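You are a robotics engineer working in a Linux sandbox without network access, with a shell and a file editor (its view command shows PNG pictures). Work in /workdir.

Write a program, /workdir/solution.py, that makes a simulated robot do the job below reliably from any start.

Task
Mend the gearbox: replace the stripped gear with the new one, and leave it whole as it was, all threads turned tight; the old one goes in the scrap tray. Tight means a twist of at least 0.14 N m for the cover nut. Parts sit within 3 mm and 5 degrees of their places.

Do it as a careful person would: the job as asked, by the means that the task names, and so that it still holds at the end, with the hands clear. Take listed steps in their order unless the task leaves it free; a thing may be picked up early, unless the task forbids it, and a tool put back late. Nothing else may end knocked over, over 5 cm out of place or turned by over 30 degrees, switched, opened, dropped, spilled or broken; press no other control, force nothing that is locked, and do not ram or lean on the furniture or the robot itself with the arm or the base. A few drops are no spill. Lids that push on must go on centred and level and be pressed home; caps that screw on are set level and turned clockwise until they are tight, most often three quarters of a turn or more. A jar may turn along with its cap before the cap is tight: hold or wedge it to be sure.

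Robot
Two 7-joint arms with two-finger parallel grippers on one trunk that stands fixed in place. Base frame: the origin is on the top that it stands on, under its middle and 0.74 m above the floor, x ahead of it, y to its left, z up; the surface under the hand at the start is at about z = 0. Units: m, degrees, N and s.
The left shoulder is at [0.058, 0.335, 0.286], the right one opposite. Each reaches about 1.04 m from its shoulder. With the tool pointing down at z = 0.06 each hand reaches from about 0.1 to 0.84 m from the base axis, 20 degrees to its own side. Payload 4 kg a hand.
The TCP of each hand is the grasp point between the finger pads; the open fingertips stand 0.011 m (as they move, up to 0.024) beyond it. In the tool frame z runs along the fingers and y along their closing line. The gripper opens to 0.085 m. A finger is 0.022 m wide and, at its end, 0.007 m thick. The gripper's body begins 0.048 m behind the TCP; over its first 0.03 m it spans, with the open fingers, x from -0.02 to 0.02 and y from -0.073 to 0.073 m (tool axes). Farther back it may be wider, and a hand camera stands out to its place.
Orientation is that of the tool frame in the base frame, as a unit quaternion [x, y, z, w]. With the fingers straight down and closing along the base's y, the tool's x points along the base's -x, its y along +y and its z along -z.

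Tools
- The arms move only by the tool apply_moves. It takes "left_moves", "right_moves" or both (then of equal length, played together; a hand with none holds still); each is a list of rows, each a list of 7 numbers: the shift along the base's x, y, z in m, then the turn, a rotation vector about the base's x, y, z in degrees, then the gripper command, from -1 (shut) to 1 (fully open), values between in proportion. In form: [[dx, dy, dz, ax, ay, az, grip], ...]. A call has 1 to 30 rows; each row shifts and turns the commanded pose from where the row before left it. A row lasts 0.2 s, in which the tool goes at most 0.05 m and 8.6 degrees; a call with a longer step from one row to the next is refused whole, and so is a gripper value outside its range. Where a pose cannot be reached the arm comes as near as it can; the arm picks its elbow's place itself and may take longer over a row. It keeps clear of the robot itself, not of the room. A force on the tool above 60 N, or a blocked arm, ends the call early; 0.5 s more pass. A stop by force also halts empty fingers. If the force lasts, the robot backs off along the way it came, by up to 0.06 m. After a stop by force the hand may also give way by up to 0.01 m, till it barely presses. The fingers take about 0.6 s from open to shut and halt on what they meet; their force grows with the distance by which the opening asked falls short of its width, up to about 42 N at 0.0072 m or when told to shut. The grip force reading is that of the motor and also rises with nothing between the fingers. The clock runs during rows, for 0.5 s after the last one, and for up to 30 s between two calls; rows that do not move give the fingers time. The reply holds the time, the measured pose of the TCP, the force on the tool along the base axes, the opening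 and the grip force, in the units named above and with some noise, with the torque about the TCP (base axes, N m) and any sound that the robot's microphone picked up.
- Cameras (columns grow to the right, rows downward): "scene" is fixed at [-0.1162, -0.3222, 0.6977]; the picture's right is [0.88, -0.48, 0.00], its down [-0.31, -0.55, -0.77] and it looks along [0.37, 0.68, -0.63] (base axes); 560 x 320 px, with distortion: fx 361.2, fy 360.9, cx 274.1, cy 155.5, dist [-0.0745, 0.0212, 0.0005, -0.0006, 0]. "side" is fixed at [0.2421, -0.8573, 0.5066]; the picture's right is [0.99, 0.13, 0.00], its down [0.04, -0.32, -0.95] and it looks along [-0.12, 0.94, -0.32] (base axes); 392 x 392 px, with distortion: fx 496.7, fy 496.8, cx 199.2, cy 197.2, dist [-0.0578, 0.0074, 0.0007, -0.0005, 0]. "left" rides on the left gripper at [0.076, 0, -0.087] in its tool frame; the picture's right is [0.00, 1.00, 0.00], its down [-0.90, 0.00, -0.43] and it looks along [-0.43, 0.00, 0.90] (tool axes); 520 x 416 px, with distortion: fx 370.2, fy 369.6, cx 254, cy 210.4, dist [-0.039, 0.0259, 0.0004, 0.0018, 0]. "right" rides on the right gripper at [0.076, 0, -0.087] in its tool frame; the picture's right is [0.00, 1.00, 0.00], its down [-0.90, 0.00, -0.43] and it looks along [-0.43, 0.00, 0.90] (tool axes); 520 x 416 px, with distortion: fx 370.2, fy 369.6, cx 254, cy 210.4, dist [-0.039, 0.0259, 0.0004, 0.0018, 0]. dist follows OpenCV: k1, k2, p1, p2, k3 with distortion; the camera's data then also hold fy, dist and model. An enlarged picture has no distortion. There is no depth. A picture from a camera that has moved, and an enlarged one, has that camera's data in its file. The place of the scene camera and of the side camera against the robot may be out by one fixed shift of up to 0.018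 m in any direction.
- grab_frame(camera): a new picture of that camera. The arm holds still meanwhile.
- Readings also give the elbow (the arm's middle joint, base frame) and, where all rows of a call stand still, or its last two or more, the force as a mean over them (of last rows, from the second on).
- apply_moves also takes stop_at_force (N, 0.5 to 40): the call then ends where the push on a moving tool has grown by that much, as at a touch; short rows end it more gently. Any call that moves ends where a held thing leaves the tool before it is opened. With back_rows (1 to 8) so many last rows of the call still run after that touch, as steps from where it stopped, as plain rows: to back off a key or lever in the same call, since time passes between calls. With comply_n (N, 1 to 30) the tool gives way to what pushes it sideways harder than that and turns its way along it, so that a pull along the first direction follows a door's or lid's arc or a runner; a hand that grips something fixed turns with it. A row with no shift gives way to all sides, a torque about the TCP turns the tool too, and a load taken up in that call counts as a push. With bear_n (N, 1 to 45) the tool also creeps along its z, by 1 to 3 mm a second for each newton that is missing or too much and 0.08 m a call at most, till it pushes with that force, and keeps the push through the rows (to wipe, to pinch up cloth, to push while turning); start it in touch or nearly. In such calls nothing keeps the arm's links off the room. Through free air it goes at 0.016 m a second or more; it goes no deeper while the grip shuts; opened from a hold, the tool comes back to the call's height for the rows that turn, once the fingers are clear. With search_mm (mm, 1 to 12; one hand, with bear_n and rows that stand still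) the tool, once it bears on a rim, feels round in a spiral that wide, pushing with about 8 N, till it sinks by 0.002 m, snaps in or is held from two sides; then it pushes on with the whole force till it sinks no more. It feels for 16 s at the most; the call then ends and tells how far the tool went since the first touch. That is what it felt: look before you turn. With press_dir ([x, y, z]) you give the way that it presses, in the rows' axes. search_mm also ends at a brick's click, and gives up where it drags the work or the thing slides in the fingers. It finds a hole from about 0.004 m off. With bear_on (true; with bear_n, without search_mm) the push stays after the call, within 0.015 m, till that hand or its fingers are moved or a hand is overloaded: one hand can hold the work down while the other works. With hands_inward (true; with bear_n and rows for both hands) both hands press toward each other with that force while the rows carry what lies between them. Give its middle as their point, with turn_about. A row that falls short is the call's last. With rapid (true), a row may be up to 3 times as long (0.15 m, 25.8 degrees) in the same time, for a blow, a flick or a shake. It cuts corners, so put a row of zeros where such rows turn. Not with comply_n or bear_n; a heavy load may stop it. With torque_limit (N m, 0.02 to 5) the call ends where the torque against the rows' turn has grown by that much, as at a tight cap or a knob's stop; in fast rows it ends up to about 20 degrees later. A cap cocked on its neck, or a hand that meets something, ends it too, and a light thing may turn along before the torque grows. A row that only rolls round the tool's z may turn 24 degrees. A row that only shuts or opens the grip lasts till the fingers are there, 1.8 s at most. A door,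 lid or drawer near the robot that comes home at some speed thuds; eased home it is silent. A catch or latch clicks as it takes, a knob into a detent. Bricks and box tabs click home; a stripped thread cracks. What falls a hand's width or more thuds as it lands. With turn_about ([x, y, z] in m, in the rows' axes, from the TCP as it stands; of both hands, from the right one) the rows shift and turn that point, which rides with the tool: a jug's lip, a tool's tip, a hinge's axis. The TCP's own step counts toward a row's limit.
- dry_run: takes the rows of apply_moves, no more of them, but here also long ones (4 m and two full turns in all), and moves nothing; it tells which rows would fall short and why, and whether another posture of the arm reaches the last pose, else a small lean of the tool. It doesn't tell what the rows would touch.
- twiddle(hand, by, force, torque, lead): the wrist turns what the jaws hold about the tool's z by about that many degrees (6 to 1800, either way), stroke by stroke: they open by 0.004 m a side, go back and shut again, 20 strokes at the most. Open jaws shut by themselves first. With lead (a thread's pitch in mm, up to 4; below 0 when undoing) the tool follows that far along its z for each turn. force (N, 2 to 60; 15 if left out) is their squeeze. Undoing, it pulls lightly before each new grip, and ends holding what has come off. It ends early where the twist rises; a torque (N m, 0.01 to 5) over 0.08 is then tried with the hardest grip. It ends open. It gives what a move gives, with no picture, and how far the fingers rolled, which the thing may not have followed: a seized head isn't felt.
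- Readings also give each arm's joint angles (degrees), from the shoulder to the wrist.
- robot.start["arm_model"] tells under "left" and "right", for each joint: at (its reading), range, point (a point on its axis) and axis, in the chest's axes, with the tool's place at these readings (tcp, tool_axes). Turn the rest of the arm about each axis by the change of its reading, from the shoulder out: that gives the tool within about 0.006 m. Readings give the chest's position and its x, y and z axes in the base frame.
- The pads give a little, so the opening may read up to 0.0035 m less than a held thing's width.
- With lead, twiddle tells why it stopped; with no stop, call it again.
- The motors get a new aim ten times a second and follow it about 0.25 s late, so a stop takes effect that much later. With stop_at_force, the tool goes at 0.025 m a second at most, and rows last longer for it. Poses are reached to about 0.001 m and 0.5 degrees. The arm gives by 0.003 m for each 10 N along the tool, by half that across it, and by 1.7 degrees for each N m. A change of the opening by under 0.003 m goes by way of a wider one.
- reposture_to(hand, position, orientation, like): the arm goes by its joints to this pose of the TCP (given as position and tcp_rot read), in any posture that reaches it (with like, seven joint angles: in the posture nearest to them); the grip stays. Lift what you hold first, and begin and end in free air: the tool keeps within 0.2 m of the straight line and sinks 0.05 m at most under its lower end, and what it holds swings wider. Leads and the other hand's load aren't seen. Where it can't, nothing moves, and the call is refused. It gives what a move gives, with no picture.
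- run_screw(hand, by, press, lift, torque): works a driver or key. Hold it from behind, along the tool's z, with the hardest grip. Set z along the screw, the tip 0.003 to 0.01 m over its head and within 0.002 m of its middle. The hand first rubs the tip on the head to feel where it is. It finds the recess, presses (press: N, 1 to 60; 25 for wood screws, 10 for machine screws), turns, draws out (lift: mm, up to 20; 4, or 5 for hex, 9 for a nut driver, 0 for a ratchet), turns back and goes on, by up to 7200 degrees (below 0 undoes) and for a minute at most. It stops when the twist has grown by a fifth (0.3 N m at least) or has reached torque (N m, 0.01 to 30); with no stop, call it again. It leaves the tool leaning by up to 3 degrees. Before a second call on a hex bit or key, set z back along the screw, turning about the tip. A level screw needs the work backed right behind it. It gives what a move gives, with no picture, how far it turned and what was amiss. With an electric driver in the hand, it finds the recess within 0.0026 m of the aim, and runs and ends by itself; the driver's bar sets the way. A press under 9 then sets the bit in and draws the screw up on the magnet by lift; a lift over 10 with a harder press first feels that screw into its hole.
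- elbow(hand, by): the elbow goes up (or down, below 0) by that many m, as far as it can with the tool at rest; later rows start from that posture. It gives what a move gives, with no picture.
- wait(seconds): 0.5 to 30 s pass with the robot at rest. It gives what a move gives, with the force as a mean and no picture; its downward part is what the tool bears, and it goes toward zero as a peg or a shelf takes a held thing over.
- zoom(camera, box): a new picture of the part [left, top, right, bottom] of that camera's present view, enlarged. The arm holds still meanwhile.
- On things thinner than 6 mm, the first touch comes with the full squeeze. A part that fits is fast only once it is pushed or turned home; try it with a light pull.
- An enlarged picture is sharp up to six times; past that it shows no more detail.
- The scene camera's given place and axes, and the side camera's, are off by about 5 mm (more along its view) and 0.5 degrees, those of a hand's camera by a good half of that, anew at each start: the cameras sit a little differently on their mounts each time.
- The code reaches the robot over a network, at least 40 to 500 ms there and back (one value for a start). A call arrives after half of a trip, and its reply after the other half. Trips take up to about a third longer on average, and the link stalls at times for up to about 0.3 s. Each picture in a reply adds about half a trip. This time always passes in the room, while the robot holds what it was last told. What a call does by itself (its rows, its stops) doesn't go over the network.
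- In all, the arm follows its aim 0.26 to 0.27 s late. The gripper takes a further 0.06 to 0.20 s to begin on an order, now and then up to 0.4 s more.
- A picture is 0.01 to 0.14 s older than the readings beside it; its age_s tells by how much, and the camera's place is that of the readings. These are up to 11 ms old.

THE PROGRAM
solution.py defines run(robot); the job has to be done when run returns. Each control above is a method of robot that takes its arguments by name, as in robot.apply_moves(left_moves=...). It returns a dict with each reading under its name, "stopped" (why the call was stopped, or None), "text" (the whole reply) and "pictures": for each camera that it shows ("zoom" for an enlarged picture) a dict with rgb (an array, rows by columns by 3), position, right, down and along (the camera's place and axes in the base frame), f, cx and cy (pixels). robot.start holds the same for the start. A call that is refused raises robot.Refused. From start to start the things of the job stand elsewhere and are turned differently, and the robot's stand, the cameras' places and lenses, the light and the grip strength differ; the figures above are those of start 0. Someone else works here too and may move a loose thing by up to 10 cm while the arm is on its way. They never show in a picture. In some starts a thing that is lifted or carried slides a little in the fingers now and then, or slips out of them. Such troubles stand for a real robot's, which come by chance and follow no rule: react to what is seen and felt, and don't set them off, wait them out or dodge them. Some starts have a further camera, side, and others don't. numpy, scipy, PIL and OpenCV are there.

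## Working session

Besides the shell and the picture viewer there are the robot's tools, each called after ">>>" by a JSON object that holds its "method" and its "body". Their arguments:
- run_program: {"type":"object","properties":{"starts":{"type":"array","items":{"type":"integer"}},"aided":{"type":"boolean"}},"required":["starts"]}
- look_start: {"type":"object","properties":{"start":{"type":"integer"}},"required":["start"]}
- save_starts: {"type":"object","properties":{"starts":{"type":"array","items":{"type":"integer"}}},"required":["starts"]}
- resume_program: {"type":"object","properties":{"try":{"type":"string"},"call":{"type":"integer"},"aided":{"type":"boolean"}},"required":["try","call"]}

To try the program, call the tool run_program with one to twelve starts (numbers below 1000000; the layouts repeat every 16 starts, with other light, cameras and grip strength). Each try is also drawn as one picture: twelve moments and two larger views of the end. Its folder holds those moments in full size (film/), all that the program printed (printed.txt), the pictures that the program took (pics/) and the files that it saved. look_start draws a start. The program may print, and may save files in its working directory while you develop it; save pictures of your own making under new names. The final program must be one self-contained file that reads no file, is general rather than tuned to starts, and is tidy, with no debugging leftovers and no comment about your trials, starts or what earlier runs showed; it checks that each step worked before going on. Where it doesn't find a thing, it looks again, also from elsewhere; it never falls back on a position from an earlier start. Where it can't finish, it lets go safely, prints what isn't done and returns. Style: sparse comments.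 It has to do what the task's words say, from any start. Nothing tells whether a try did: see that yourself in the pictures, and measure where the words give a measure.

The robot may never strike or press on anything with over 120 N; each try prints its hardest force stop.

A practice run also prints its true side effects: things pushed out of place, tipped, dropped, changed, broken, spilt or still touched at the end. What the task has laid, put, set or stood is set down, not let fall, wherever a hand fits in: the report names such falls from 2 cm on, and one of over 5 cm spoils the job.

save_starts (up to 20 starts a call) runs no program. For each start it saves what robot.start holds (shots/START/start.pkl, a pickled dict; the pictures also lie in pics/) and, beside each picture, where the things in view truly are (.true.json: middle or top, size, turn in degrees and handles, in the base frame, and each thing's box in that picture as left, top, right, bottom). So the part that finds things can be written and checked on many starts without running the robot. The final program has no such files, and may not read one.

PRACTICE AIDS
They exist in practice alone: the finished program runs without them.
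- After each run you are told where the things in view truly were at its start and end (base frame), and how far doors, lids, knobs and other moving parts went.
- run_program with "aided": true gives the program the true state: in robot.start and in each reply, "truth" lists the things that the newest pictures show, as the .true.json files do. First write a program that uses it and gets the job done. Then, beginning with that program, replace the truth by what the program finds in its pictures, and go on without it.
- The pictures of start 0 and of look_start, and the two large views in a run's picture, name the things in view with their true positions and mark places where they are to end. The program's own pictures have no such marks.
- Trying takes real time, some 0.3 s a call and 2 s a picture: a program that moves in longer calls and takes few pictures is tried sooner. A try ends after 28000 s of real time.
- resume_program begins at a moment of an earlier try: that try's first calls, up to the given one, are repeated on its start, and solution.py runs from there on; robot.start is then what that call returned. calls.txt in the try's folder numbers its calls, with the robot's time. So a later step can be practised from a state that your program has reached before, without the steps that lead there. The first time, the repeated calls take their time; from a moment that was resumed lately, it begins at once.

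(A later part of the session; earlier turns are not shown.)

>>> {"method": "run_program", "body": {"starts": [124,125,126,127,128,129,130,131,132,133,134,135], "aided": true}}

```text
start 124: the program ran to its end; ended at 782 s after 580 calls; force stops 0; side effects: none; picture: runs/066_start124/film.png
truly, at the start (base frame, m): new gear middle [0.264, 0.421, 0.024], turned 65.0 degrees; clutch spindle middle [0.16, 0.173, 0.057], turned -90.0 degrees; gear cover middle [0.16, 0.19, 0.058], turned -90.0 degrees; cover nut middle [0.16, 0.228, 0.069], turned -90.0 degrees; stripped gear middle [0.16, 0.197, 0.046], turned -90.0 degrees; scrap tray top [0.189, 0.03, 0.004], turned -87.0 degrees; gearbox leaflet middle [0.357, 0.138, 0.133], turned -92.0 degrees; scrap tray middle [0.189, 0.03, 0.013], turned -87.0 degrees; former cheek middle [0.213, -0.192, 0.02], turned -88.0 degrees; gear block middle [0.17, 0.335, 0.009], turned -90.0 degrees; former cheek middle [0.125, -0.192, 0.02], turned -90.0 degrees; cheek rest middle [0.125, -0.192, 0.009], turned -90.0 degrees
truly, at the end (base frame, m): new gear middle [0.264, 0.421, 0.024], turned 65.0 degrees; clutch spindle middle [0.16, 0.172, 0.057], turned 33.0 degrees; gear cover middle [0.059, 0.211, 0.004], turned -29.0 degrees; cover nut middle [0.08, 0.12, 0.007], turned 31.0 degrees; stripped gear middle [0.16, 0.197, 0.046], turned -90.0 degrees; scrap tray top [0.189, 0.03, 0.004], turned -87.0 degrees; gearbox leaflet middle [0.357, 0.138, 0.133], turned -92.0 degrees; scrap tray middle [0.189, 0.03, 0.013], turned -87.0 degrees; gear block middle [0.17, 0.335, 0.009], turned -90.0 degrees; former cheek middle [0.125, -0.192, 0.02], turned -90.0 degrees; former cheek middle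 [0.213, -0.192, 0.02], turned -88.0 degrees; cheek rest middle [0.125, -0.192, 0.009], turned -90.0 degrees
spindle from [ 27 228 116] > [-33 193  12] t103 ok 366 s 3 []
spindle from [ 28 229 117] > [ 27 229  30] t0 ok 142 s 3 []
spindle from [ 76 207 125] > [ 83 137  12] t103 ok 219 s 4 []
The gearbox is mended.
sim 782 s, real 1008 s, 580 calls

start 125: the program ran to its end; ended at 546 s after 337 calls; force stops 0; side effects: sg spindle on the floor; picture: runs/066_start125/film.png
truly, at the start (base frame, m): new gear middle [0.245, 0.164, 0.024], turned -144.0 degrees; clutch spindle middle [0.16, 0.173, 0.057], turned -90.0 degrees; gear cover middle [0.16, 0.19, 0.058], turned -90.0 degrees; cover nut middle [0.16, 0.228, 0.069], turned -90.0 degrees; stripped gear middle [0.16, 0.197, 0.046], turned -90.0 degrees; scrap tray top [0.169, 0.017, 0.004], turned -91.0 degrees; gearbox leaflet middle [0.384, 0.19, 0.133], turned -90.0 degrees; scrap tray middle [0.169, 0.017, 0.013], turned -91.0 degrees; former cheek middle [0.213, -0.192, 0.02], turned -88.0 degrees; gear block middle [0.17, 0.335, 0.009], turned -90.0 degrees; former cheek middle [0.125, -0.192, 0.02], turned -90.0 degrees; coil former leaflet middle [0.384, -0.36, 0.133], turned -90.0 degrees; cheek rest middle [0.125, -0.192, 0.009], turned -90.0 degrees
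truly, at the end (base frame, m): new gear middle [0.245, 0.164, 0.024], turned -144.0 degrees; clutch spindle middle [-0.191, 0.166, -0.728], turned 150.0 degrees; gear cover middle [0.059, 0.201, 0.004], turned -15.0 degrees; cover nut middle [0.091, 0.12, 0.007], turned -1.0 degrees; stripped gear middle [0.16, 0.197, 0.046], turned -90.0 degrees; scrap tray top [0.169, 0.017, 0.004], turned -91.0 degrees; gearbox leaflet middle [0.384, 0.19, 0.133], turned -90.0 degrees; scrap tray middle [0.169, 0.017, 0.013], turned -91.0 degrees; former cheek middle [0.213, -0.192, 0.02], turned -88.0 degrees; former cheek middle [0.125, -0.192, 0.02], turned -90.0 degrees; gear block middle [0.17, 0.335, 0.009], turned -90.0 degrees; cheek rest middle [0.125, -0.192, 0.009], turned -90.0 degrees; former cheek middle [0.037, -0.192, 0.02], turned -92.0 degrees; narrow wedge block middle [0.065, 0.985, 0.009], turned -90.0 degrees
spindle from [ 23 211 116] FAILED 490 s 1 ['STUCK']
The gearbox is mended.
sim 545 s, real 733 s, 337 calls

start 126: the program ran to its end; ended at 689 s after 476 calls; force stops 0; side effects: none; picture: runs/066_start126/film.png
truly, at the start (base frame, m): new gear middle [0.066, 0.245, 0.024], turned -143.0 degrees; clutch spindle middle [0.16, 0.173, 0.057], turned -90.0 degrees; gear cover middle [0.16, 0.19, 0.058], turned -90.0 degrees; cover nut middle [0.16, 0.228, 0.069], turned -90.0 degrees; stripped gear middle [0.16, 0.197, 0.046], turned -90.0 degrees; scrap tray top [0.121, 0.0, 0.004], turned -64.0 degrees; gearbox leaflet middle [0.367, 0.194, 0.133], turned -88.0 degrees; scrap tray middle [0.121, 0.0, 0.013], turned -64.0 degrees; gear block middle [0.17, 0.335, 0.009], turned -90.0 degrees; former cheek middle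 [0.213, -0.192, 0.02], turned -88.0 degrees
truly, at the end (base frame, m): new gear middle [0.066, 0.245, 0.024], turned -143.0 degrees; clutch spindle middle [0.16, 0.173, 0.057], turned -90.0 degrees; gear cover middle [0.16, 0.19, 0.058], turned -90.0 degrees; cover nut middle [0.211, 0.279, 0.007], turned 43.0 degrees; stripped gear middle [0.16, 0.197, 0.046], turned -90.0 degrees; scrap tray top [0.121, 0.0, 0.004], turned -64.0 degrees; gearbox leaflet middle [0.367, 0.194, 0.133], turned -88.0 degrees; gear block middle [0.17, 0.335, 0.009], turned -90.0 degrees; scrap tray middle [0.121, 0.0, 0.013], turned -64.0 degrees
nut from [103 151 107] > [102 193   7] t179 ok 379 s 4 []
nut from [ 61 159  81] > [ 73 125   7] t179 ok 242 s 5 ['is not where it was']
The gearbox is mended.
sim 689 s, real 883 s, 476 calls

start 127: the program ran to its end; ended at 952 s after 714 calls; force stops 0; side effects: none; picture: runs/066_start127/film.png
truly, at the start (base frame, m): new gear middle [0.06, 0.141, 0.024], turned 34.0 degrees; clutch spindle middle [0.16, 0.173, 0.057], turned -90.0 degrees; gear cover middle [0.16, 0.19, 0.058], turned -90.0 degrees; cover nut middle [0.16, 0.228, 0.069], turned -90.0 degrees; stripped gear middle [0.16, 0.197, 0.046], turned -90.0 degrees; scrap tray top [0.13, 0.023, 0.004], turned -67.0 degrees; gearbox leaflet middle [0.362, 0.169, 0.133], turned -96.0 degrees; scrap tray middle [0.13, 0.023, 0.013], turned -67.0 degrees; coil former leaflet middle [0.384, -0.36, 0.133], turned -90.0 degrees; former cheek middle [0.125, -0.192, 0.02], turned -90.0 degrees; gear block middle [0.17, 0.335, 0.009], turned -90.0 degrees; cheek rest middle [0.125, -0.192, 0.009], turned -90.0 degrees
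truly, at the end (base frame, m): new gear middle [0.06, 0.141, 0.024], turned 34.0 degrees; clutch spindle middle [0.16, 0.173, 0.057], turned -90.0 degrees; gear cover middle [0.16, 0.19, 0.058], turned -90.0 degrees; cover nut middle [0.2, 0.1, 0.007], turned -77.0 degrees; stripped gear middle [0.16, 0.197, 0.046], turned -90.0 degrees; scrap tray top [0.13, 0.023, 0.004], turned -67.0 degrees; gearbox leaflet middle [0.362, 0.169, 0.133], turned -96.0 degrees; scrap tray middle [0.13, 0.023, 0.013], turned -67.0 degrees; gear block middle [0.17, 0.335, 0.009], turned -90.0 degrees; former cheek middle [0.213, -0.192, 0.02], turned -88.0 degrees; former cheek middle [0.125, -0.192, 0.02], turned -90.0 degrees; cheek rest middle [0.125, -0.192, 0.009], turned -90.0 degrees; former cheek middle [0.037, -0.192, 0.02], turned -92.0 degrees
nut from [189 127 122] > [172 181  68] t0 ok 250 s 2 []
nut from [185 162 119] > [163 215  68] t0 ok 79 s 2 []
nut from [202  99  81] > [173  82   7] t179 ok 548 s 6 []
The gearbox is mended.
sim 952 s, real 1188 s, 714 calls

start 128: the program ran to its end; ended at 666 s after 426 calls; force stops 0; side effects: none; picture: runs/066_start128/film.png
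truly, at the start (base frame, m): new gear middle [0.262, 0.419, 0.024], turned -95.0 degrees; clutch spindle middle [0.16, 0.173, 0.057], turned -90.0 degrees; gear cover middle [0.16, 0.19, 0.058], turned -90.0 degrees; cover nut middle [0.16, 0.228, 0.069], turned -90.0 degrees; scrap tray top [0.177, 0.039, 0.004], turned -106.0 degrees; gearbox leaflet middle [0.391, 0.153, 0.133], turned -90.0 degrees; scrap tray middle [0.177, 0.039, 0.013], turned -106.0 degrees; former cheek middle [0.213, -0.192, 0.02], turned -88.0 degrees
truly, at the end (base frame, m): new gear middle [0.262, 0.419, 0.024], turned -95.0 degrees; clutch spindle middle [0.16, 0.173, 0.057], turned 27.0 degrees; gear cover middle [0.068, 0.006, 0.004], turned -44.0 degrees; cover nut middle [0.081, 0.12, 0.007], turned 29.0 degrees; stripped gear middle [0.16, 0.197, 0.046], turned -90.0 degrees; scrap tray top [0.177, 0.039, 0.004], turned -106.0 degrees; scrap tray middle [0.177, 0.039, 0.013], turned -106.0 degrees; gearbox leaflet middle [0.391, 0.153, 0.133], turned -90.0 degrees; gear block middle [0.17, 0.335, 0.009], turned -90.0 degrees; former cheek middle [0.213, -0.192, 0.02], turned -88.0 degrees; cheek rest middle [0.125, -0.192, 0.009], turned -90.0 degrees
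spindle from [ 98 -24 123] > [ 58 -70  12] t103 ok 414 s 4 []
spindle from [ 94 -45 118] > [129 -98  12] t103 ok 202 s 4 []
The gearbox is mended.
sim 666 s, real 849 s, 426 calls

start 129: the program ran to its end; ended at 816 s after 598 calls; force stops 0; side effects: none; picture: runs/066_start129/film.png
truly, at the start (base frame, m): new gear middle [0.239, 0.323, 0.024], turned 78.0 degrees; clutch spindle middle [0.16, 0.173, 0.057], turned -90.0 degrees; gear cover middle [0.16, 0.19, 0.058], turned -90.0 degrees; cover nut middle [0.16, 0.228, 0.069], turned -90.0 degrees; stripped gear middle [0.16, 0.197, 0.046], turned -90.0 degrees; scrap tray top [0.011, 0.18, 0.004], turned 171.0 degrees; gearbox leaflet middle [0.39, 0.182, 0.133], turned -89.0 degrees; gear block middle [0.17, 0.335, 0.009], turned -90.0 degrees; former cheek middle [0.213, -0.192, 0.02], turned -88.0 degrees
truly, at the end (base frame, m): new gear middle [0.239, 0.323, 0.024], turned 78.0 degrees; clutch spindle middle [0.16, 0.173, 0.057], turned 78.0 degrees; gear cover middle [0.119, 0.049, 0.004], turned -14.0 degrees; cover nut middle [0.23, 0.067, 0.01], turned 1.0 degrees; stripped gear middle [0.16, 0.197, 0.046], turned -89.0 degrees; scrap tray top [0.011, 0.18, 0.004], turned 171.0 degrees; scrap tray middle [0.011, 0.18, 0.013], turned 171.0 degrees; gearbox leaflet middle [0.39, 0.182, 0.133], turned -89.0 degrees; gear block middle [0.17, 0.335, 0.009], turned -90.0 degrees; former cheek middle [0.125, -0.192, 0.02], turned -90.0 degrees; former cheek middle [0.213, -0.192, 0.02], turned -88.0 degrees; cheek rest middle [0.125, -0.192, 0.009], turned -90.0 degrees; former cheek middle [0.037, -0.192, 0.02], turned -92.0 degrees
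spindle from [ 83  59 125] > [12 89 12] t103 ok 451 s 4 ['has slipped out']
spindle from [114 106 124] > [172 176  55] t57 ok 116 s 3 []
spindle from [ 83  60 124] > [34 62 12] t103 ok 203 s 4 []
The gearbox is mended.
sim 816 s, real 1112 s, 598 calls

start 130: the program ran to its end; ended at 806 s after 549 calls; force stops 0; side effects: none; picture: runs/066_start130/film.png
truly, at the start (base frame, m): new gear middle [0.241, 0.186, 0.024], turned 70.0 degrees; clutch spindle middle [0.16, 0.173, 0.057], turned -90.0 degrees; gear cover middle [0.16, 0.19, 0.058], turned -90.0 degrees; cover nut middle [0.16, 0.228, 0.069], turned -90.0 degrees; stripped gear middle [0.16, 0.197, 0.046], turned -90.0 degrees; scrap tray top [0.044, 0.172, 0.004], turned -12.0 degrees; gearbox leaflet middle [0.391, 0.178, 0.133], turned -90.0 degrees; gear block middle [0.17, 0.335, 0.009], turned -90.0 degrees; former cheek middle [0.213, -0.192, 0.02], turned -88.0 degrees
truly, at the end (base frame, m): new gear middle [0.241, 0.186, 0.024], turned 70.0 degrees; clutch spindle middle [0.21, 0.037, 0.031], turned -91.0 degrees; gear cover middle [0.21, 0.0, 0.004], turned -90.0 degrees; cover nut middle [0.16, 0.081, 0.007], turned 59.0 degrees; stripped gear middle [0.16, 0.197, 0.046], turned -90.0 degrees; scrap tray top [0.044, 0.172, 0.004], turned -12.0 degrees; gearbox leaflet middle [0.391, 0.178, 0.133], turned -90.0 degrees; former cheek middle [0.213, -0.192, 0.02], turned -88.0 degrees; former cheek middle [0.125, -0.192, 0.02], turned -90.0 degrees; scrap tray middle [0.044, 0.172, 0.013], turned -12.0 degrees; cheek rest middle [0.125, -0.192, 0.009], turned -90.0 degrees; former cheek middle [0.037, -0.192, 0.02], turned -92.0 degrees; gear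 block middle [0.17, 0.335, 0.009], turned -90.0 degrees; coil former leaflet middle [0.384, -0.36, 0.133], turned -90.0 degrees
spindle from [208  37 116] > [262  30  12] t103 ok 433 s 4 ['has slipped out']
spindle from [198  71 122] > [125 109  12] t103 ok 124 s 3 []
spindle from [208  36 115] FAILED 198 s 1 ['STUCK']
The gearbox is mended.
sim 806 s, real 1060 s, 549 calls

start 131: the program ran to its end; ended at 664 s after 396 calls; force stops 0; side effects: none; picture: runs/066_start131/film.png
truly, at the start (base frame, m): new gear middle [0.238, 0.304, 0.024], turned 177.0 degrees; clutch spindle middle [0.16, 0.173, 0.057], turned -90.0 degrees; gear cover middle [0.16, 0.19, 0.058], turned -90.0 degrees; cover nut middle [0.16, 0.228, 0.069], turned -90.0 degrees; stripped gear middle [0.16, 0.197, 0.046], turned -90.0 degrees; scrap tray top [0.141, 0.032, 0.004], turned -103.0 degrees; gearbox leaflet middle [0.384, 0.193, 0.133], turned -89.0 degrees; scrap tray middle [0.141, 0.032, 0.013], turned -103.0 degrees; gear block middle [0.17, 0.335, 0.009], turned -90.0 degrees; former cheek middle [0.213, -0.192, 0.02], turned -88.0 degrees
truly, at the end (base frame, m): new gear middle [0.238, 0.304, 0.024], turned 177.0 degrees; clutch spindle middle [0.16, 0.173, 0.057], turned 41.0 degrees; gear cover middle [0.22, -0.07, 0.004], turned -44.0 degrees; cover nut middle [0.06, 0.13, 0.007], turned 58.0 degrees; stripped gear middle [0.16, 0.197, 0.046], turned -90.0 degrees; scrap tray top [0.141, 0.032, 0.004], turned -103.0 degrees; scrap tray middle [0.141, 0.032, 0.013], turned -103.0 degrees; gearbox leaflet middle [0.384, 0.193, 0.133], turned -89.0 degrees; gear block middle [0.17, 0.335, 0.009], turned -90.0 degrees; former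 cheek middle [0.125, -0.192, 0.02], turned -90.0 degrees; former cheek middle [0.213, -0.192, 0.02], turned -88.0 degrees; cheek rest middle [0.125, -0.192, 0.009], turned -90.0 degrees; former cheek middle [0.037, -0.192, 0.02], turned -92.0 degrees
spindle from [175  73 124] > [197  99  12] t104 ok 421 s 4 []
spindle from [193 -46 118] > [260  -8  12] t103 ok 185 s 4 []
The gearbox is mended.
sim 664 s, real 841 s, 396 calls

start 132: the program ran to its end; ended at 719 s after 519 calls; force stops 0; side effects: none; picture: runs/066_start132/film.png
truly, at the start (base frame, m): clutch spindle middle [0.16, 0.173, 0.057], turned -90.0 degrees; gear cover middle [0.16, 0.19, 0.058], turned -90.0 degrees; cover nut middle [0.16, 0.228, 0.069], turned -90.0 degrees; scrap tray top [0.123, 0.037, 0.004], turned -91.0 degrees; gearbox leaflet middle [0.36, 0.206, 0.133], turned -85.0 degrees; scrap tray middle [0.123, 0.037, 0.013], turned -91.0 degrees; former cheek middle [0.213, -0.192, 0.02], turned -88.0 degrees
truly, at the end (base frame, m): new gear middle [0.05, 0.146, 0.024], turned -16.0 degrees; clutch spindle middle [0.16, 0.172, 0.057], turned -131.0 degrees; gear cover middle [0.219, -0.062, 0.004], turned -90.0 degrees; cover nut middle [0.221, 0.1, 0.007], turned 60.0 degrees; stripped gear middle [0.16, 0.197, 0.046], turned -90.0 degrees; scrap tray top [0.123, 0.037, 0.004], turned -91.0 degrees; gearbox leaflet middle [0.36, 0.206, 0.133], turned -85.0 degrees; scrap tray middle [0.123, 0.037, 0.013], turned -91.0 degrees; gear block middle [0.17, 0.335, 0.009], turned -90.0 degrees; former cheek middle [0.125, -0.192, 0.02], turned -90.0 degrees; former cheek middle [0.213, -0.192, 0.02], turned -88.0 degrees; cheek rest middle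 [0.125, -0.192, 0.009], turned -90.0 degrees; former cheek middle [0.037, -0.192, 0.02], turned -92.0 degrees
spindle from [208  13 123] > [208  17  12] t103 ok 304 s 3 []
spindle from [214  -3 123] > [203 -10  15] t90 ok 116 s 3 []
spindle from [210  12 122] > [214   7  14] t90 ok 100 s 3 []
spindle from [220 -21 116] > [198   8  12] t103 ok 155 s 4 []
The gearbox is mended.
sim 718 s, real 961 s, 519 calls

start 133: the program ran to its end; ended at 1033 s after 616 calls; force stops 0; side effects: none; picture: runs/066_start133/film.png
truly, at the start (base frame, m): new gear middle [0.229, 0.102, 0.024], turned -15.0 degrees; clutch spindle middle [0.16, 0.223, 0.057], turned -90.0 degrees; gear cover middle [0.16, 0.24, 0.058], turned -90.0 degrees; cover nut middle [0.16, 0.278, 0.069], turned -90.0 degrees; stripped gear middle [0.16, 0.247, 0.046], turned -90.0 degrees; scrap tray top [0.071, 0.169, 0.004], turned -8.0 degrees; gearbox leaflet middle [0.385, 0.264, 0.133], turned -88.0 degrees; former cheek middle [0.213, -0.142, 0.02], turned -88.0 degrees; gear block middle [0.17, 0.385, 0.009], turned -90.0 degrees; coil former leaflet middle [0.384, -0.31, 0.133], turned -90.0 degrees; cheek rest middle [0.125, -0.142, 0.009], turned -90.0 degrees
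truly, at the end (base frame, m): new gear middle [0.229, 0.102, 0.024], turned -15.0 degrees; clutch spindle middle [0.16, 0.223, 0.057], turned 20.0 degrees; gear cover middle [0.159, 0.021, 0.004], turned -89.0 degrees; cover nut middle [0.15, 0.111, 0.007], turned -36.0 degrees; stripped gear middle [0.16, 0.247, 0.046], turned -89.0 degrees; scrap tray top [0.071, 0.169, 0.004], turned -8.0 degrees; scrap tray middle [0.071, 0.169, 0.013], turned -8.0 degrees; gearbox leaflet middle [0.385, 0.264, 0.133], turned -88.0 degrees; gear block middle [0.17, 0.385, 0.009], turned -90.0 degrees; former cheek middle [0.213, -0.142, 0.02], turned -88.0 degrees; cheek rest middle [0.125, -0.142, 0.009], turned -90.0 degrees; former cheek middle [0.037, -0.142, 0.02], turned -92.0 degrees
spindle from [161  59 122] > [211 165  12] t103 ok 470 s 3 []
spindle from [159 150 125] > [159 218  66] t1 ok 113 s 3 []
spindle from [158  56 116] > [111 -63  12] t103 ok 391 s 6 []
The gearbox is mended.
sim 1033 s, real 1274 s, 616 calls

start 134: the program ran to its end; ended at 711 s after 450 calls; force stops 0; side effects: none; picture: runs/066_start134/film.png
truly, at the start (base frame, m): new gear middle [0.249, 0.39, 0.024], turned -141.0 degrees; clutch spindle middle [0.16, 0.173, 0.057], turned -90.0 degrees; gear cover middle [0.16, 0.19, 0.058], turned -90.0 degrees; cover nut middle [0.16, 0.228, 0.069], turned -90.0 degrees; stripped gear middle [0.16, 0.197, 0.046], turned -90.0 degrees; scrap tray top [0.209, 0.003, 0.004], turned -124.0 degrees; gearbox leaflet middle [0.389, 0.204, 0.133], turned -90.0 degrees; scrap tray middle [0.209, 0.003, 0.013], turned -124.0 degrees; gear block middle [0.17, 0.335, 0.009], turned -90.0 degrees; former cheek middle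 [0.213, -0.192, 0.02], turned -88.0 degrees
truly, at the end (base frame, m): new gear middle [0.249, 0.39, 0.024], turned -141.0 degrees; clutch spindle middle [0.16, 0.173, 0.057], turned 100.0 degrees; gear cover middle [0.062, 0.123, 0.004], turned 20.0 degrees; cover nut middle [0.14, 0.079, 0.007], turned 60.0 degrees; stripped gear middle [0.16, 0.197, 0.046], turned -88.0 degrees; scrap tray top [0.209, 0.003, 0.004], turned -124.0 degrees; gearbox leaflet middle [0.389, 0.204, 0.133], turned -90.0 degrees; gear block middle [0.17, 0.335, 0.009], turned -90.0 degrees; scrap tray middle [0.209, 0.003, 0.013], turned -124.0 degrees; former cheek middle [0.125, -0.192, 0.02], turned -90.0 degrees; former cheek middle [0.213, -0.192, 0.02], turned -88.0 degrees; cheek rest middle [0.125, -0.192, 0.009], turned -90.0 degrees; former cheek middle [0.037, -0.192, 0.02], turned -92.0 degrees
spindle from [ 24 119 117] > [ 9 71 12] t104 ok 394 s 4 []
spindle from [ 24 120 116] > [ 24 120  36] t0 ok 272 s 4 ['does not come down to bench']
The gearbox is mended.
sim 711 s, real 956 s, 450 calls

start 135: the program ran to its end; ended at 794 s after 682 calls; force stops 0; side effects: none; picture: runs/066_start135/film.png
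truly, at the start (base frame, m): new gear middle [0.085, 0.101, 0.024], turned -32.0 degrees; clutch spindle middle [0.16, 0.173, 0.057], turned -90.0 degrees; gear cover middle [0.16, 0.19, 0.058], turned -90.0 degrees; cover nut middle [0.16, 0.228, 0.069], turned -90.0 degrees; stripped gear middle [0.16, 0.197, 0.046], turned -90.0 degrees; scrap tray top [0.168, -0.001, 0.004], turned -79.0 degrees; gearbox leaflet middle [0.379, 0.157, 0.133], turned -90.0 degrees; scrap tray middle [0.168, -0.001, 0.013], turned -79.0 degrees; former cheek middle [0.213, -0.192, 0.02], turned -88.0 degrees
truly, at the end (base frame, m): new gear middle [0.085, 0.101, 0.024], turned -32.0 degrees; clutch spindle middle [0.16, 0.173, 0.057], turned -153.0 degrees; gear cover middle [0.06, 0.201, 0.004], turned -30.0 degrees; cover nut middle [0.17, 0.092, 0.007], turned 59.0 degrees; stripped gear middle [0.16, 0.197, 0.046], turned -90.0 degrees; scrap tray top [0.168, -0.001, 0.004], turned -79.0 degrees; gearbox leaflet middle [0.379, 0.157, 0.133], turned -90.0 degrees; gear block middle [0.17, 0.335, 0.009], turned -90.0 degrees; scrap tray middle [0.168, -0.001, 0.013], turned -79.0 degrees; former cheek middle [0.125, -0.192, 0.02], turned -90.0 degrees; former cheek middle [0.213, -0.192, 0.02], turned -88.0 degrees; cheek rest middle [0.125, -0.192, 0.009], turned -90.0 degrees; former cheek middle [0.037, -0.192, 0.02], turned -92.0 degrees
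spindle from [ 28 218 119] > [ 27 221  29] t0 ok 319 s 3 []
spindle from [ 86 197 126] > [151 183  59] t37 ok 122 s 3 []
spindle from [108 171 123] > [153  65  12] t104 ok 114 s 3 []
spindle from [ 47 214 124] > [ 20 233  17] t115 ok 192 s 3 []
The gearbox is mended.
sim 794 s, real 1096 s, 682 calls
```

```bash
cd /workdir; cp -r src tmp/src_v8; wc -l src/*.py; cat src/a_base.py
```

```text
   454 src/a_base.py
   244 src/b_view.py
   168 src/c_sight.py
  1120 src/d_job.py
  1986 total
"""Mends the gearbox with the right arm, guided by the camera on its hand."""
import math
from contextlib import suppress
from copy import copy
from dataclasses import dataclass, replace
from functools import cached_property
from itertools import islice, product

import cv2
import numpy as np
from scipy.spatial import ConvexHull
from scipy.spatial.transform import Rotation

UP = np.array([0.0, 0.0, 1.0])
RISE = np.array([0.0, 0.0, 1.0, 0.0, 0.0, 0.0])
DOWN = np.diag([-1.0, 1.0, -1.0])


class Trouble(Exception):
    """A step has failed and may be tried again."""


class NoWay(Trouble):
    """The hand cannot get where it is wanted."""


class Stuck(Exception):
    """The job cannot go on."""


# Geometry

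def turn(vector):
    return Rotation.from_rotvec(vector, degrees=True).as_matrix()


def attitude(yaw, lean=0.0, roll=0.0):
    """The tool's axes. A positive lean raises the camera's side; roll tips the closing line."""
    return turn([0, 0, yaw]) @ DOWN @ turn([roll, 0, 0]) @ turn([0, lean, 0])


def wrap(angle, period=360.0):
    return (angle + period / 2) % period - period / 2


def bearing(y, x):
    return math.degrees(math.atan2(y, x))


def distance(a, b):
    return float(np.linalg.norm(np.subtract(a, b)))


class Frame:
    def __init__(self, p=(0, 0, 0), R=None):
        self.p = np.array(p, float)
        self.R = np.eye(3) if R is None else np.array(R, float)

    @classmethod
    def upright(cls, p, heading=0.0):
        return cls(p, turn([0, 0, heading]))

    @classmethod
    def of_hand(cls, pose):
        return cls(pose[:3], attitude(*pose[3:]))

    @classmethod
    def of_camera(cls, picture):
        return cls(picture["position"], np.array([picture[axis] for axis in ("right", "down", "along")]).T)

    def __call__(self, points):
        return np.asarray(points, float) @ self.R.T + self.p

    def __mul__(self, other):
        return Frame(self(other.p), self.R @ other.R)

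    def inverse(self):
        return Frame(-self.p @ self.R, self.R.T)

    def nudged(self, step, axes):
        """Shifted (m) along the given axes and turned (radians) about them."""
        return Frame(self.p + axes @ step[:3], Rotation.from_rotvec(axes @ step[3:]).as_matrix() @ self.R)

    @property
    def heading(self):
        return bearing(-self.R[0, 1], self.R[1, 1])

    @property
    def tilt(self):
        return math.degrees(math.acos(np.clip(self.R[2, 2], -1, 1)))


def block(x, y, z, step=0.005):
    axes = [np.linspace(a, b, math.ceil(abs(b - a) / step) + 1) for a, b in (x, y, z)]
    return np.stack(np.meshgrid(*axes), -1).reshape(-1, 3)


def ring(radius, z, count=24):
    a = np.arange(count) * 2 * np.pi / count
    return np.stack([radius * np.cos(a), radius * np.sin(a), np.full(count, z)], 1)


def disc(radius):
    return cv2.getStructuringElement(cv2.MORPH_ELLIPSE, (2 * radius + 1,) * 2)


# Models of the things and of the hand

@dataclass(frozen=True, eq=False)
class Solid:
    """A convex piece of a thing, in one colour."""
    colour: str
    corners: np.ndarray


@dataclass(frozen=True)
class Hold:
    """A way to grip a part."""
    width: float
    opening: float
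    contact: float  # height on the part
    depth: float  # of the fingertips beyond that
    span: tuple  # the heights between which the pads can bear
    leeway: float = 0.0  # and how far along the part's length, either way


@dataclass(frozen=True, eq=False)
class Part:
    name: str
    shape: tuple
    holds: tuple = ()
    seat: tuple = (0, 0, 0)  # in the gearbox's axes
    entry: float = 0.0  # how far it is guided into its seat
    rests: tuple = (0,)  # tilts at which it lies still

    @cached_property
    def corners(self):
        return np.vstack([solid.corners for solid in self.shape])

    @cached_property
    def bodies(self):
        """The solids, without the flat marks on their faces."""
        return [solid for solid in self.shape if np.ptp(solid.corners[:, 2]) > 0]

    @cached_property
    def middle(self):
        return (self.corners.min(0) + self.corners.max(0)) / 2

    @cached_property
    def level(self):
        """The height of the first solid, by which the thing is sought."""
        return float(self.shape[0].corners[:, 2].mean())

    @cached_property
    def radius(self):
        return float(np.linalg.norm(self.corners - self.middle, axis=1).max())

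    @cached_property
    def points(self):
        main = self.shape[0].corners
        inner = block(*zip(0.75 * main.min(0)[:2], 0.75 * main.max(0)[:2]), (main[:, 2].min(),) * 2, 0.009)
        return np.vstack([self.corners[::2], inner])


def lathe(colour, *profile, at=(0, 0)):
    """A round solid from (radius, height) pairs in mm."""
    return Solid(colour, np.vstack([ring(r, z) + [*at, 0] for r, z in profile]) / 1000)


def slab(colour, length, width, corner, *heights):
    """A plate with round corners, in mm."""
    arc = ring(corner, 0, 16) @ turn([0, 0, 11.25])
    outline = arc + np.sign(arc) * [length / 2 - corner, width / 2 - corner, 0]
    return Solid(colour, np.vstack([outline + z * UP for z in heights]) / 1000)


def gear(name, colour, radius):
    shape = (lathe(colour, (radius, 13), (radius, 17.5)), lathe(colour, (5.9, 17.5), (5.9, 47), (4.9, 48)),
             lathe(colour, (4.9, 48)), lathe("steel", (2.5, 0), (2.5, 13)))
    holds = (Hold(0.012, 0.022, 0.039, 0.009, (0.019, 0.047)), Hold(radius / 500, 0.045, 0.0153, 0.007, (0.013, 0.0175)))
    return Part(name, shape, holds, (0.007, 0, 0.022), 0.012, (0, 37, 112))


OLD_GEAR = gear("stripped gear", "brown", 17.7)
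NEW_GEAR = gear("new gear", "white", 18.3)
SPINDLE = Part("spindle",
               (lathe("blue", (5, 42), (5, 57.3), (3.5, 59)), lathe("blue", (3.5, 59)), lathe("white", (5, 22), (5, 42)),
                lathe("dark", (13.8, 17), (13.8, 22)), lathe("white", (6.7, 7), (6.7, 17)), lathe("steel", (2, 0), (2, 7))),
               (Hold(0.01, 0.021, 0.048, 0.011, (0.023, 0.057)), Hold(0.0276, 0.036, 0.0195, 0.007, (0.017, 0.022))),
               (-0.017, 0, 0.027), 0.007, (0, 104))
COVER = Part("cover",
             (slab("grey", 96, 54.4, 12, 2, 6.8), slab("grey", 94.3, 52.7, 11.5, 8),
              *(lathe("hole", (r, 7.3), at=(x, 0)) for x, r in ((-17, 5.5), (7, 6.5), (38, 3.3)))),
             (Hold(0.054, 0.066, 0.0045, 0.0035, (0.0045, 0.0045), 0.036),), (0, 0, 0.054), 0.018)
COVER_FACE = np.vstack([block((-0.04, 0.04), (0.012 * side, 0.02 * side), (0.008, 0.008), 0.004) for side in (-1, 1)])
COVER_SURROUND = np.vstack([block((-0.04, 0.04), (y, y), (0.004, 0.004), 0.02) for y in (-0.034, 0.034)]
                           + [block((x, x), (-0.02, 0.02), (0.004, 0.004), 0.02) for x in (-0.055, 0.055)])
NUT = Part("nut",
           (lathe("brass", (9.7, 3.7), (9.7, 14)), lathe("brass", (9.6, 14)), lathe("brass", (7.8, 0), (7.8, 3.7)),
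            lathe("hole", (3.3, 13.8)), lathe("hole", (3.3, 0.2))),
           (Hold(0.02, 0.028, 0.008, 0.006, (0.004, 0.014)),), (0.038, 0, 0.062), 0.003, (0, 90, 180))
TRAY = Part("scrap tray", (slab("red", 100, 85, 10, 3, 25),))
GEARBOX = Part("gearbox", tuple(Solid(solid.colour, solid.corners + part.seat)
                                for part in (SPINDLE, NUT, COVER) for solid in part.shape[:2]))
TRAY_SIZE, TRAY_HOLLOW, TRAY_FLOOR, TRAY_RIM = (0.1, 0.085), (0.084, 0.069), 0.004, 0.025
BASE_SIZE, HOUSING_SIZE, HOUSING_RIM = (0.137, 0.062), (0.094, 0.052), 0.054
STUD_TOP, PITCH, TIGHT, MOST_TWIST = 0.071, 0.001, 0.14, 0.35
NUT_OFFSET = 0.002  # from the middle of the pads; it keeps the wrist off the left arm's column
HAND_CAMERA = (0.0763, 0.0, -0.0864)
AHEAD = 0.48  # the arm stays short of the wall behind the bench
LEAST_BEND = 0.08  # a straighter wrist flips over and swings the elbow about


def tip_reach(width):
    return float(np.interp(width, [0.02, 0.03, 0.04, 0.054, 0.07, 0.085],
                           [0.0243, 0.0237, 0.0224, 0.0201, 0.0164, 0.0112]))


def hand_points(width):
    tip, half = tip_reach(width), width / 2
    side = np.vstack([block((-0.011, 0.011), (half, half + 0.007), (tip - 0.006, tip), 0.006),
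                      block((-0.011, 0.011), (half, half + 0.014), (tip - 0.035, tip - 0.011), 0.012),
                      block((-0.02, 0.02), (half, half + 0.03), (tip - 0.055, tip - 0.042), 0.014),
                      block((-0.02, 0.02), (0.0, 0.064 + 0.1 * width), (-0.08, -0.05), 0.016)])
    camera = [block((0.03, 0.1), (-0.025, 0.025), (-0.12, -0.08), 0.025),
              block((0.03, 0.085), (-0.048, 0.048), (-0.17, -0.14), 0.03)]
    wrist = [ring(0.047, -z, 16) for z in np.arange(0.08, 0.37, 0.04)]
    return np.vstack([side, side * [1, -1, 1]] + camera + wrist)


def finger_pieces(width):
    tip, half = tip_reach(width), width / 2
    boxes = (((-0.011, 0.011), (half - 0.001, half + 0.009), (tip - 0.04, tip + 0.0005)),
             ((-0.012, 0.012), (half + 0.003, half + 0.018), (tip - 0.05, tip - 0.01)),
             ((-0.021, 0.021), (half + 0.004, half + 0.04), (tip - 0.065, tip - 0.04)))
    pieces = [block(*box, 1.0) for box in boxes]
    return pieces + [piece * [1, -1, 1] for piece in pieces]


class Terrain:
    """Heights of all that stands on the bench."""
    CELL, LOW, SHAPE = 0.002, np.array([-0.16, -0.3]), (330, 480)
    XY = LOW + CELL * np.stack(np.indices(SHAPE), -1)
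    TALLEST = 0.27

    def __init__(self, bare):
        """Where the bench has not been seen, something is taken to rise steeply, and to go on rising towards the back."""
        _, labels, patches, _ = cv2.connectedComponentsWithStats(np.uint8(bare))
        unknown = cv2.morphologyEx(np.uint8(~bare | (patches[labels, cv2.CC_STAT_AREA] < 1500)), cv2.MORPH_OPEN, disc(2))
        depth = np.minimum(cv2.distanceTransform(unknown, cv2.DIST_L2, 5), 500)
        back = self.SHAPE[0] - 40
        behind = np.arange(self.SHAPE[0])[:, None] - back + np.argmin(unknown[back::-1], 0)
        behind = cv2.dilate(np.float32(behind * unknown), np.ones((1, 11), np.uint8))
        self.height = np.float32(np.minimum(0.016 * unknown + 2 * self.CELL * np.maximum(depth, behind), self.TALLEST))
        self.grown = {}

    @classmethod
    def inside(cls, frame, size):
        return (np.abs((cls.XY - frame.p[:2]) @ turn([0, 0, frame.heading])[:2, :2]) <= np.array(size) / 2).all(-1)

    @classmethod
    def within(cls, centre, radius):
        return np.linalg.norm(cls.XY - centre[:2], axis=-1) <= radius

    def add(self, cells, top):
        self.height[cells] = np.maximum(self.height[cells], top)
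        self.grown = {}

    def add_solid(self, corners):
        cells = ((self.XY >= corners[:, :2].min(0)) & (self.XY <= corners[:, :2].max(0))).all(-1)
        planes = ConvexHull(np.vstack([corners, corners * [1, 1, 0] - UP])).equations
        beyond = self.XY[cells] @ planes[:, :2].T + planes[:, 3]
        roof = planes[:, 2] > 0.01
        walls = np.abs(planes[:, 2]) <= 0.01
        self.add(cells, (-beyond[:, roof] / planes[roof, 2]).min(1) * (beyond[:, walls] <= 0).all(1))

    def under(self, points, margin):
        """The height of all that stands within the margin of each point."""
        radius = round(margin / self.CELL)
        if radius not in self.grown:
            self.grown[radius] = cv2.dilate(self.height, disc(radius))
        index = np.clip(np.rint((points[..., :2] - self.LOW) / self.CELL).astype(int), 0, np.array(self.SHAPE) - 1)
        return self.grown[radius][index[..., 0], index[..., 1]]

    def gap(self, points, margin):
        return (points[..., 2] - self.under(points, margin)).min(-1)


# Motion

class Arm:
    """The right arm. A pose is x, y, z, yaw, lean and roll; the yaw counts on past half a turn."""

    def __init__(self, robot):
        self.robot, self.reply, self.command = robot, robot.start, 1.0
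        self.left_model = robot.start["arm_model"]["left"]
        self.left_base = np.array(self.left_model["point"][0][:2])
        model = robot.start["arm_model"]["right"]
        shoulder, elbow, wrist = np.array(model["point"])[[1, 3, 5]]
        self.shoulder, self.wrist = shoulder + robot.start["chest position"], -distance(wrist, model["tcp"]) * UP
        self.upper_arm, self.forearm = distance(shoulder, elbow), distance(elbow, wrist)

    @property
    def frame(self):
        return Frame(self.reply["right_position"], Rotation.from_quat(self.reply["right_tcp_rot"]).as_matrix())

    @property
    def pose(self):
        return self.pose_of(self.frame)

    @property
    def width(self):
        return self.reply["right_grip_width"]

    @property
    def time(self):
        return self.reply["time_s"]

    @property
    def stopped(self):
        return bool(self.reply["stopped"])

    def pose_of(self, frame):
        wrist, R = self.reply["right_joint angles"][6] - 100.0, frame.R
        return np.r_[frame.p, wrist + wrap(frame.heading - wrist), bearing(R[2, 0], -R[2, 2]),
                     bearing(-R[2, 1], math.hypot(R[0, 1], R[1, 1]))]

    def row(self, shift=(0, 0, 0), twist=0.0):
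        return [*shift, 0, 0, twist, self.command]

    def stroke(self, angle, rise, step=12):
        """Rows that turn the hand about the nut between its pads."""
        shares = np.linspace(0, 1, max(1, math.ceil(abs(angle) / step)) + 1)
        path = [turn([0, 0, angle * share]) @ self.frame.R[:, 0] * NUT_OFFSET + rise * share * UP for share in shares]
        return [self.row(shift, angle * shares[1]) for shift in np.diff(path, axis=0)]

    def play(self, rows, **options):
        """Plays the rows; false if a stop or the arm's reach cut them short."""
        rows = np.array(rows, float).tolist()
        for k in range(0, len(rows), 30):
            self.reply = self.robot.apply_moves(right_moves=rows[k:k + 30], **options)
            if self.stopped or "out of reach" in self.reply["text"]:
                return False
        return True

    def wait(self, seconds):
        self.reply = self.robot.wait(seconds=seconds)

    def set_opening(self, width):
        self.command = float(np.clip(width / 0.0425 - 1, -1, 1))

    def grip(self, width):
        before = self.command
        self.set_opening(width)
        if self.command != before:
            self.play([self.row()])

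    def rows_through(self, poses, step, angle=8.0):
        rows, last = [], self.pose
        for pose in poses:
            change = np.asarray(pose, float) - last
            if rows and np.abs(change).max() < 1e-6:
                continue
            turning = math.hypot(change[3], change[4]) + abs(change[5])
            n = max(1, math.ceil(max(np.linalg.norm(change[:3]) / step, turning / angle)))
            turns = [attitude(*(last + change * k / n)[3:]) for k in range(n + 1)]
            rows += [[*(change[:3] / n), *Rotation.from_matrix(b @ a.T).as_rotvec(degrees=True), self.command]
                     for a, b in zip(turns, turns[1:])]
            last = last + change
        return rows

    def follow(self, poses, step=0.03, **options):
        return self.play(self.rows_through(poses, step), **options)

    def travel(self, poses, step):
        """Follows the poses through free air. The elbow tends to drift towards the wall, and is lifted again."""
        rows = self.rows_through(poses, step)
        drift = 0.02 if np.abs(np.array([self.pose, *poses])[:, 4:]).max() < 10 else 0.05
        while rows:
            before = self.reply["right_elbow"][0]
            count = max(2, int((AHEAD - 0.07 - before) / drift))
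            if not self.play(rows[:count]):
                return False
            rows = rows[count:]
            if abs(self.reply["right_elbow"][0] - 0.1) > 0.11:
                self.reply = self.robot.elbow(hand="right", by=0.3)
                if self.reply["right_elbow"][0] > max(before, AHEAD - 0.12):
                    return False
        return True

    def shift(self, by, step=0.01, **options):
        n = max(1, math.ceil(np.linalg.norm(by) / step))
        return self.play([self.row(np.array(by) / n)] * n, **options)

    def settle(self, pose, tolerance=0.0007):
        for _ in range(4):
            error = pose[:3] - self.frame.p
            if np.linalg.norm(error * [1, 1, 0.6]) < tolerance:
                return
            self.shift(0.8 * error)

    def bend(self, hand, shifts=0.0):
        """The sine of the wrist's angle with the elbow raised, or -1 beyond the arm's length."""
        line = hand(self.wrist) + shifts - self.shoulder
        length, across = np.linalg.norm(line, axis=-1), np.cross(np.cross(line, UP), line)
        angle = np.arccos(np.clip((self.forearm ** 2 + length ** 2 - self.upper_arm ** 2) / (2 * self.forearm * length), -1, 1))
        tool = hand.R[:, 2]
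        sine = -np.sin(angle) * (line @ tool) / length - np.cos(angle) * (across @ tool) / np.linalg.norm(across, axis=-1)
        return np.where(length < self.upper_arm + self.forearm - 0.008, sine, -1.0)

    def may_reach(self, pose, points=np.zeros((1, 3)), shifts=np.zeros(3)):
        """A quick test: the arm can take the pose, so shifted, and the points miss the wall and the left arm's column."""
        hand = Frame.of_hand(pose)
        world = (hand(points) + shifts[..., None, :])[..., :2]
        return ((self.bend(hand, shifts) > LEAST_BEND) & (world[..., 0].max(-1) < AHEAD)
                & (((world - self.left_base) ** 2).sum(-1).min(-1) > 0.046 ** 2))

    def reaches(self, poses):
        if not all(self.may_reach(pose) for pose in poses[1:]):
            return False
        for coarse in (1, 1.5, 2, 3, 5, 10):
            rows = np.array(self.rows_through(poses, 0.03 * coarse, 8.0 * coarse), float).tolist()
            if len(rows) <= 30:
                break
        try:
            return "fall short" not in self.robot.dry_run(right_moves=rows)["text"]
        except self.robot.Refused:
            return False

    def reposture(self, hand, tool, joints):
        try:
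            self.reply = self.robot.reposture_to(hand=hand, position=tool.p.tolist(), like=joints,
                                                 orientation=Rotation.from_matrix(tool.R).as_quat().tolist())
        except self.robot.Refused:
            return False
        return True

    def left_turns(self, target):
        """The steps in which the left arm turns till it points away from the target."""
        away, hand = self.left_base - target[:2], self.reply["left_position"][:2] - self.left_base
        now, goal = bearing(hand[1], hand[0]), np.clip(bearing(away[1], away[0]) % 360, 85, 170)
        change = wrap(goal - now)
        return goal - np.linspace(change, 0, math.ceil(abs(change) / 45) + 1)[1:] if abs(change) > 12 else []

    def left_away(self, target):
        model = self.left_model
        for angle in self.left_turns(target):
            joints = [-float(angle), 15, 0, 80, 0, 85, -90]
            tool = Frame(self.reply["chest position"])
            for at, point, axis, value in zip(model["at"], model["point"], model["axis"], joints):
                Q = turn(np.array(axis) / np.linalg.norm(axis) * (value - at))
                tool = tool * Frame(point - Q @ point, Q)
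            if not self.reposture("left", tool * Frame(model["tcp"], np.array(model["tool_axes"]).T), joints):
                return
```

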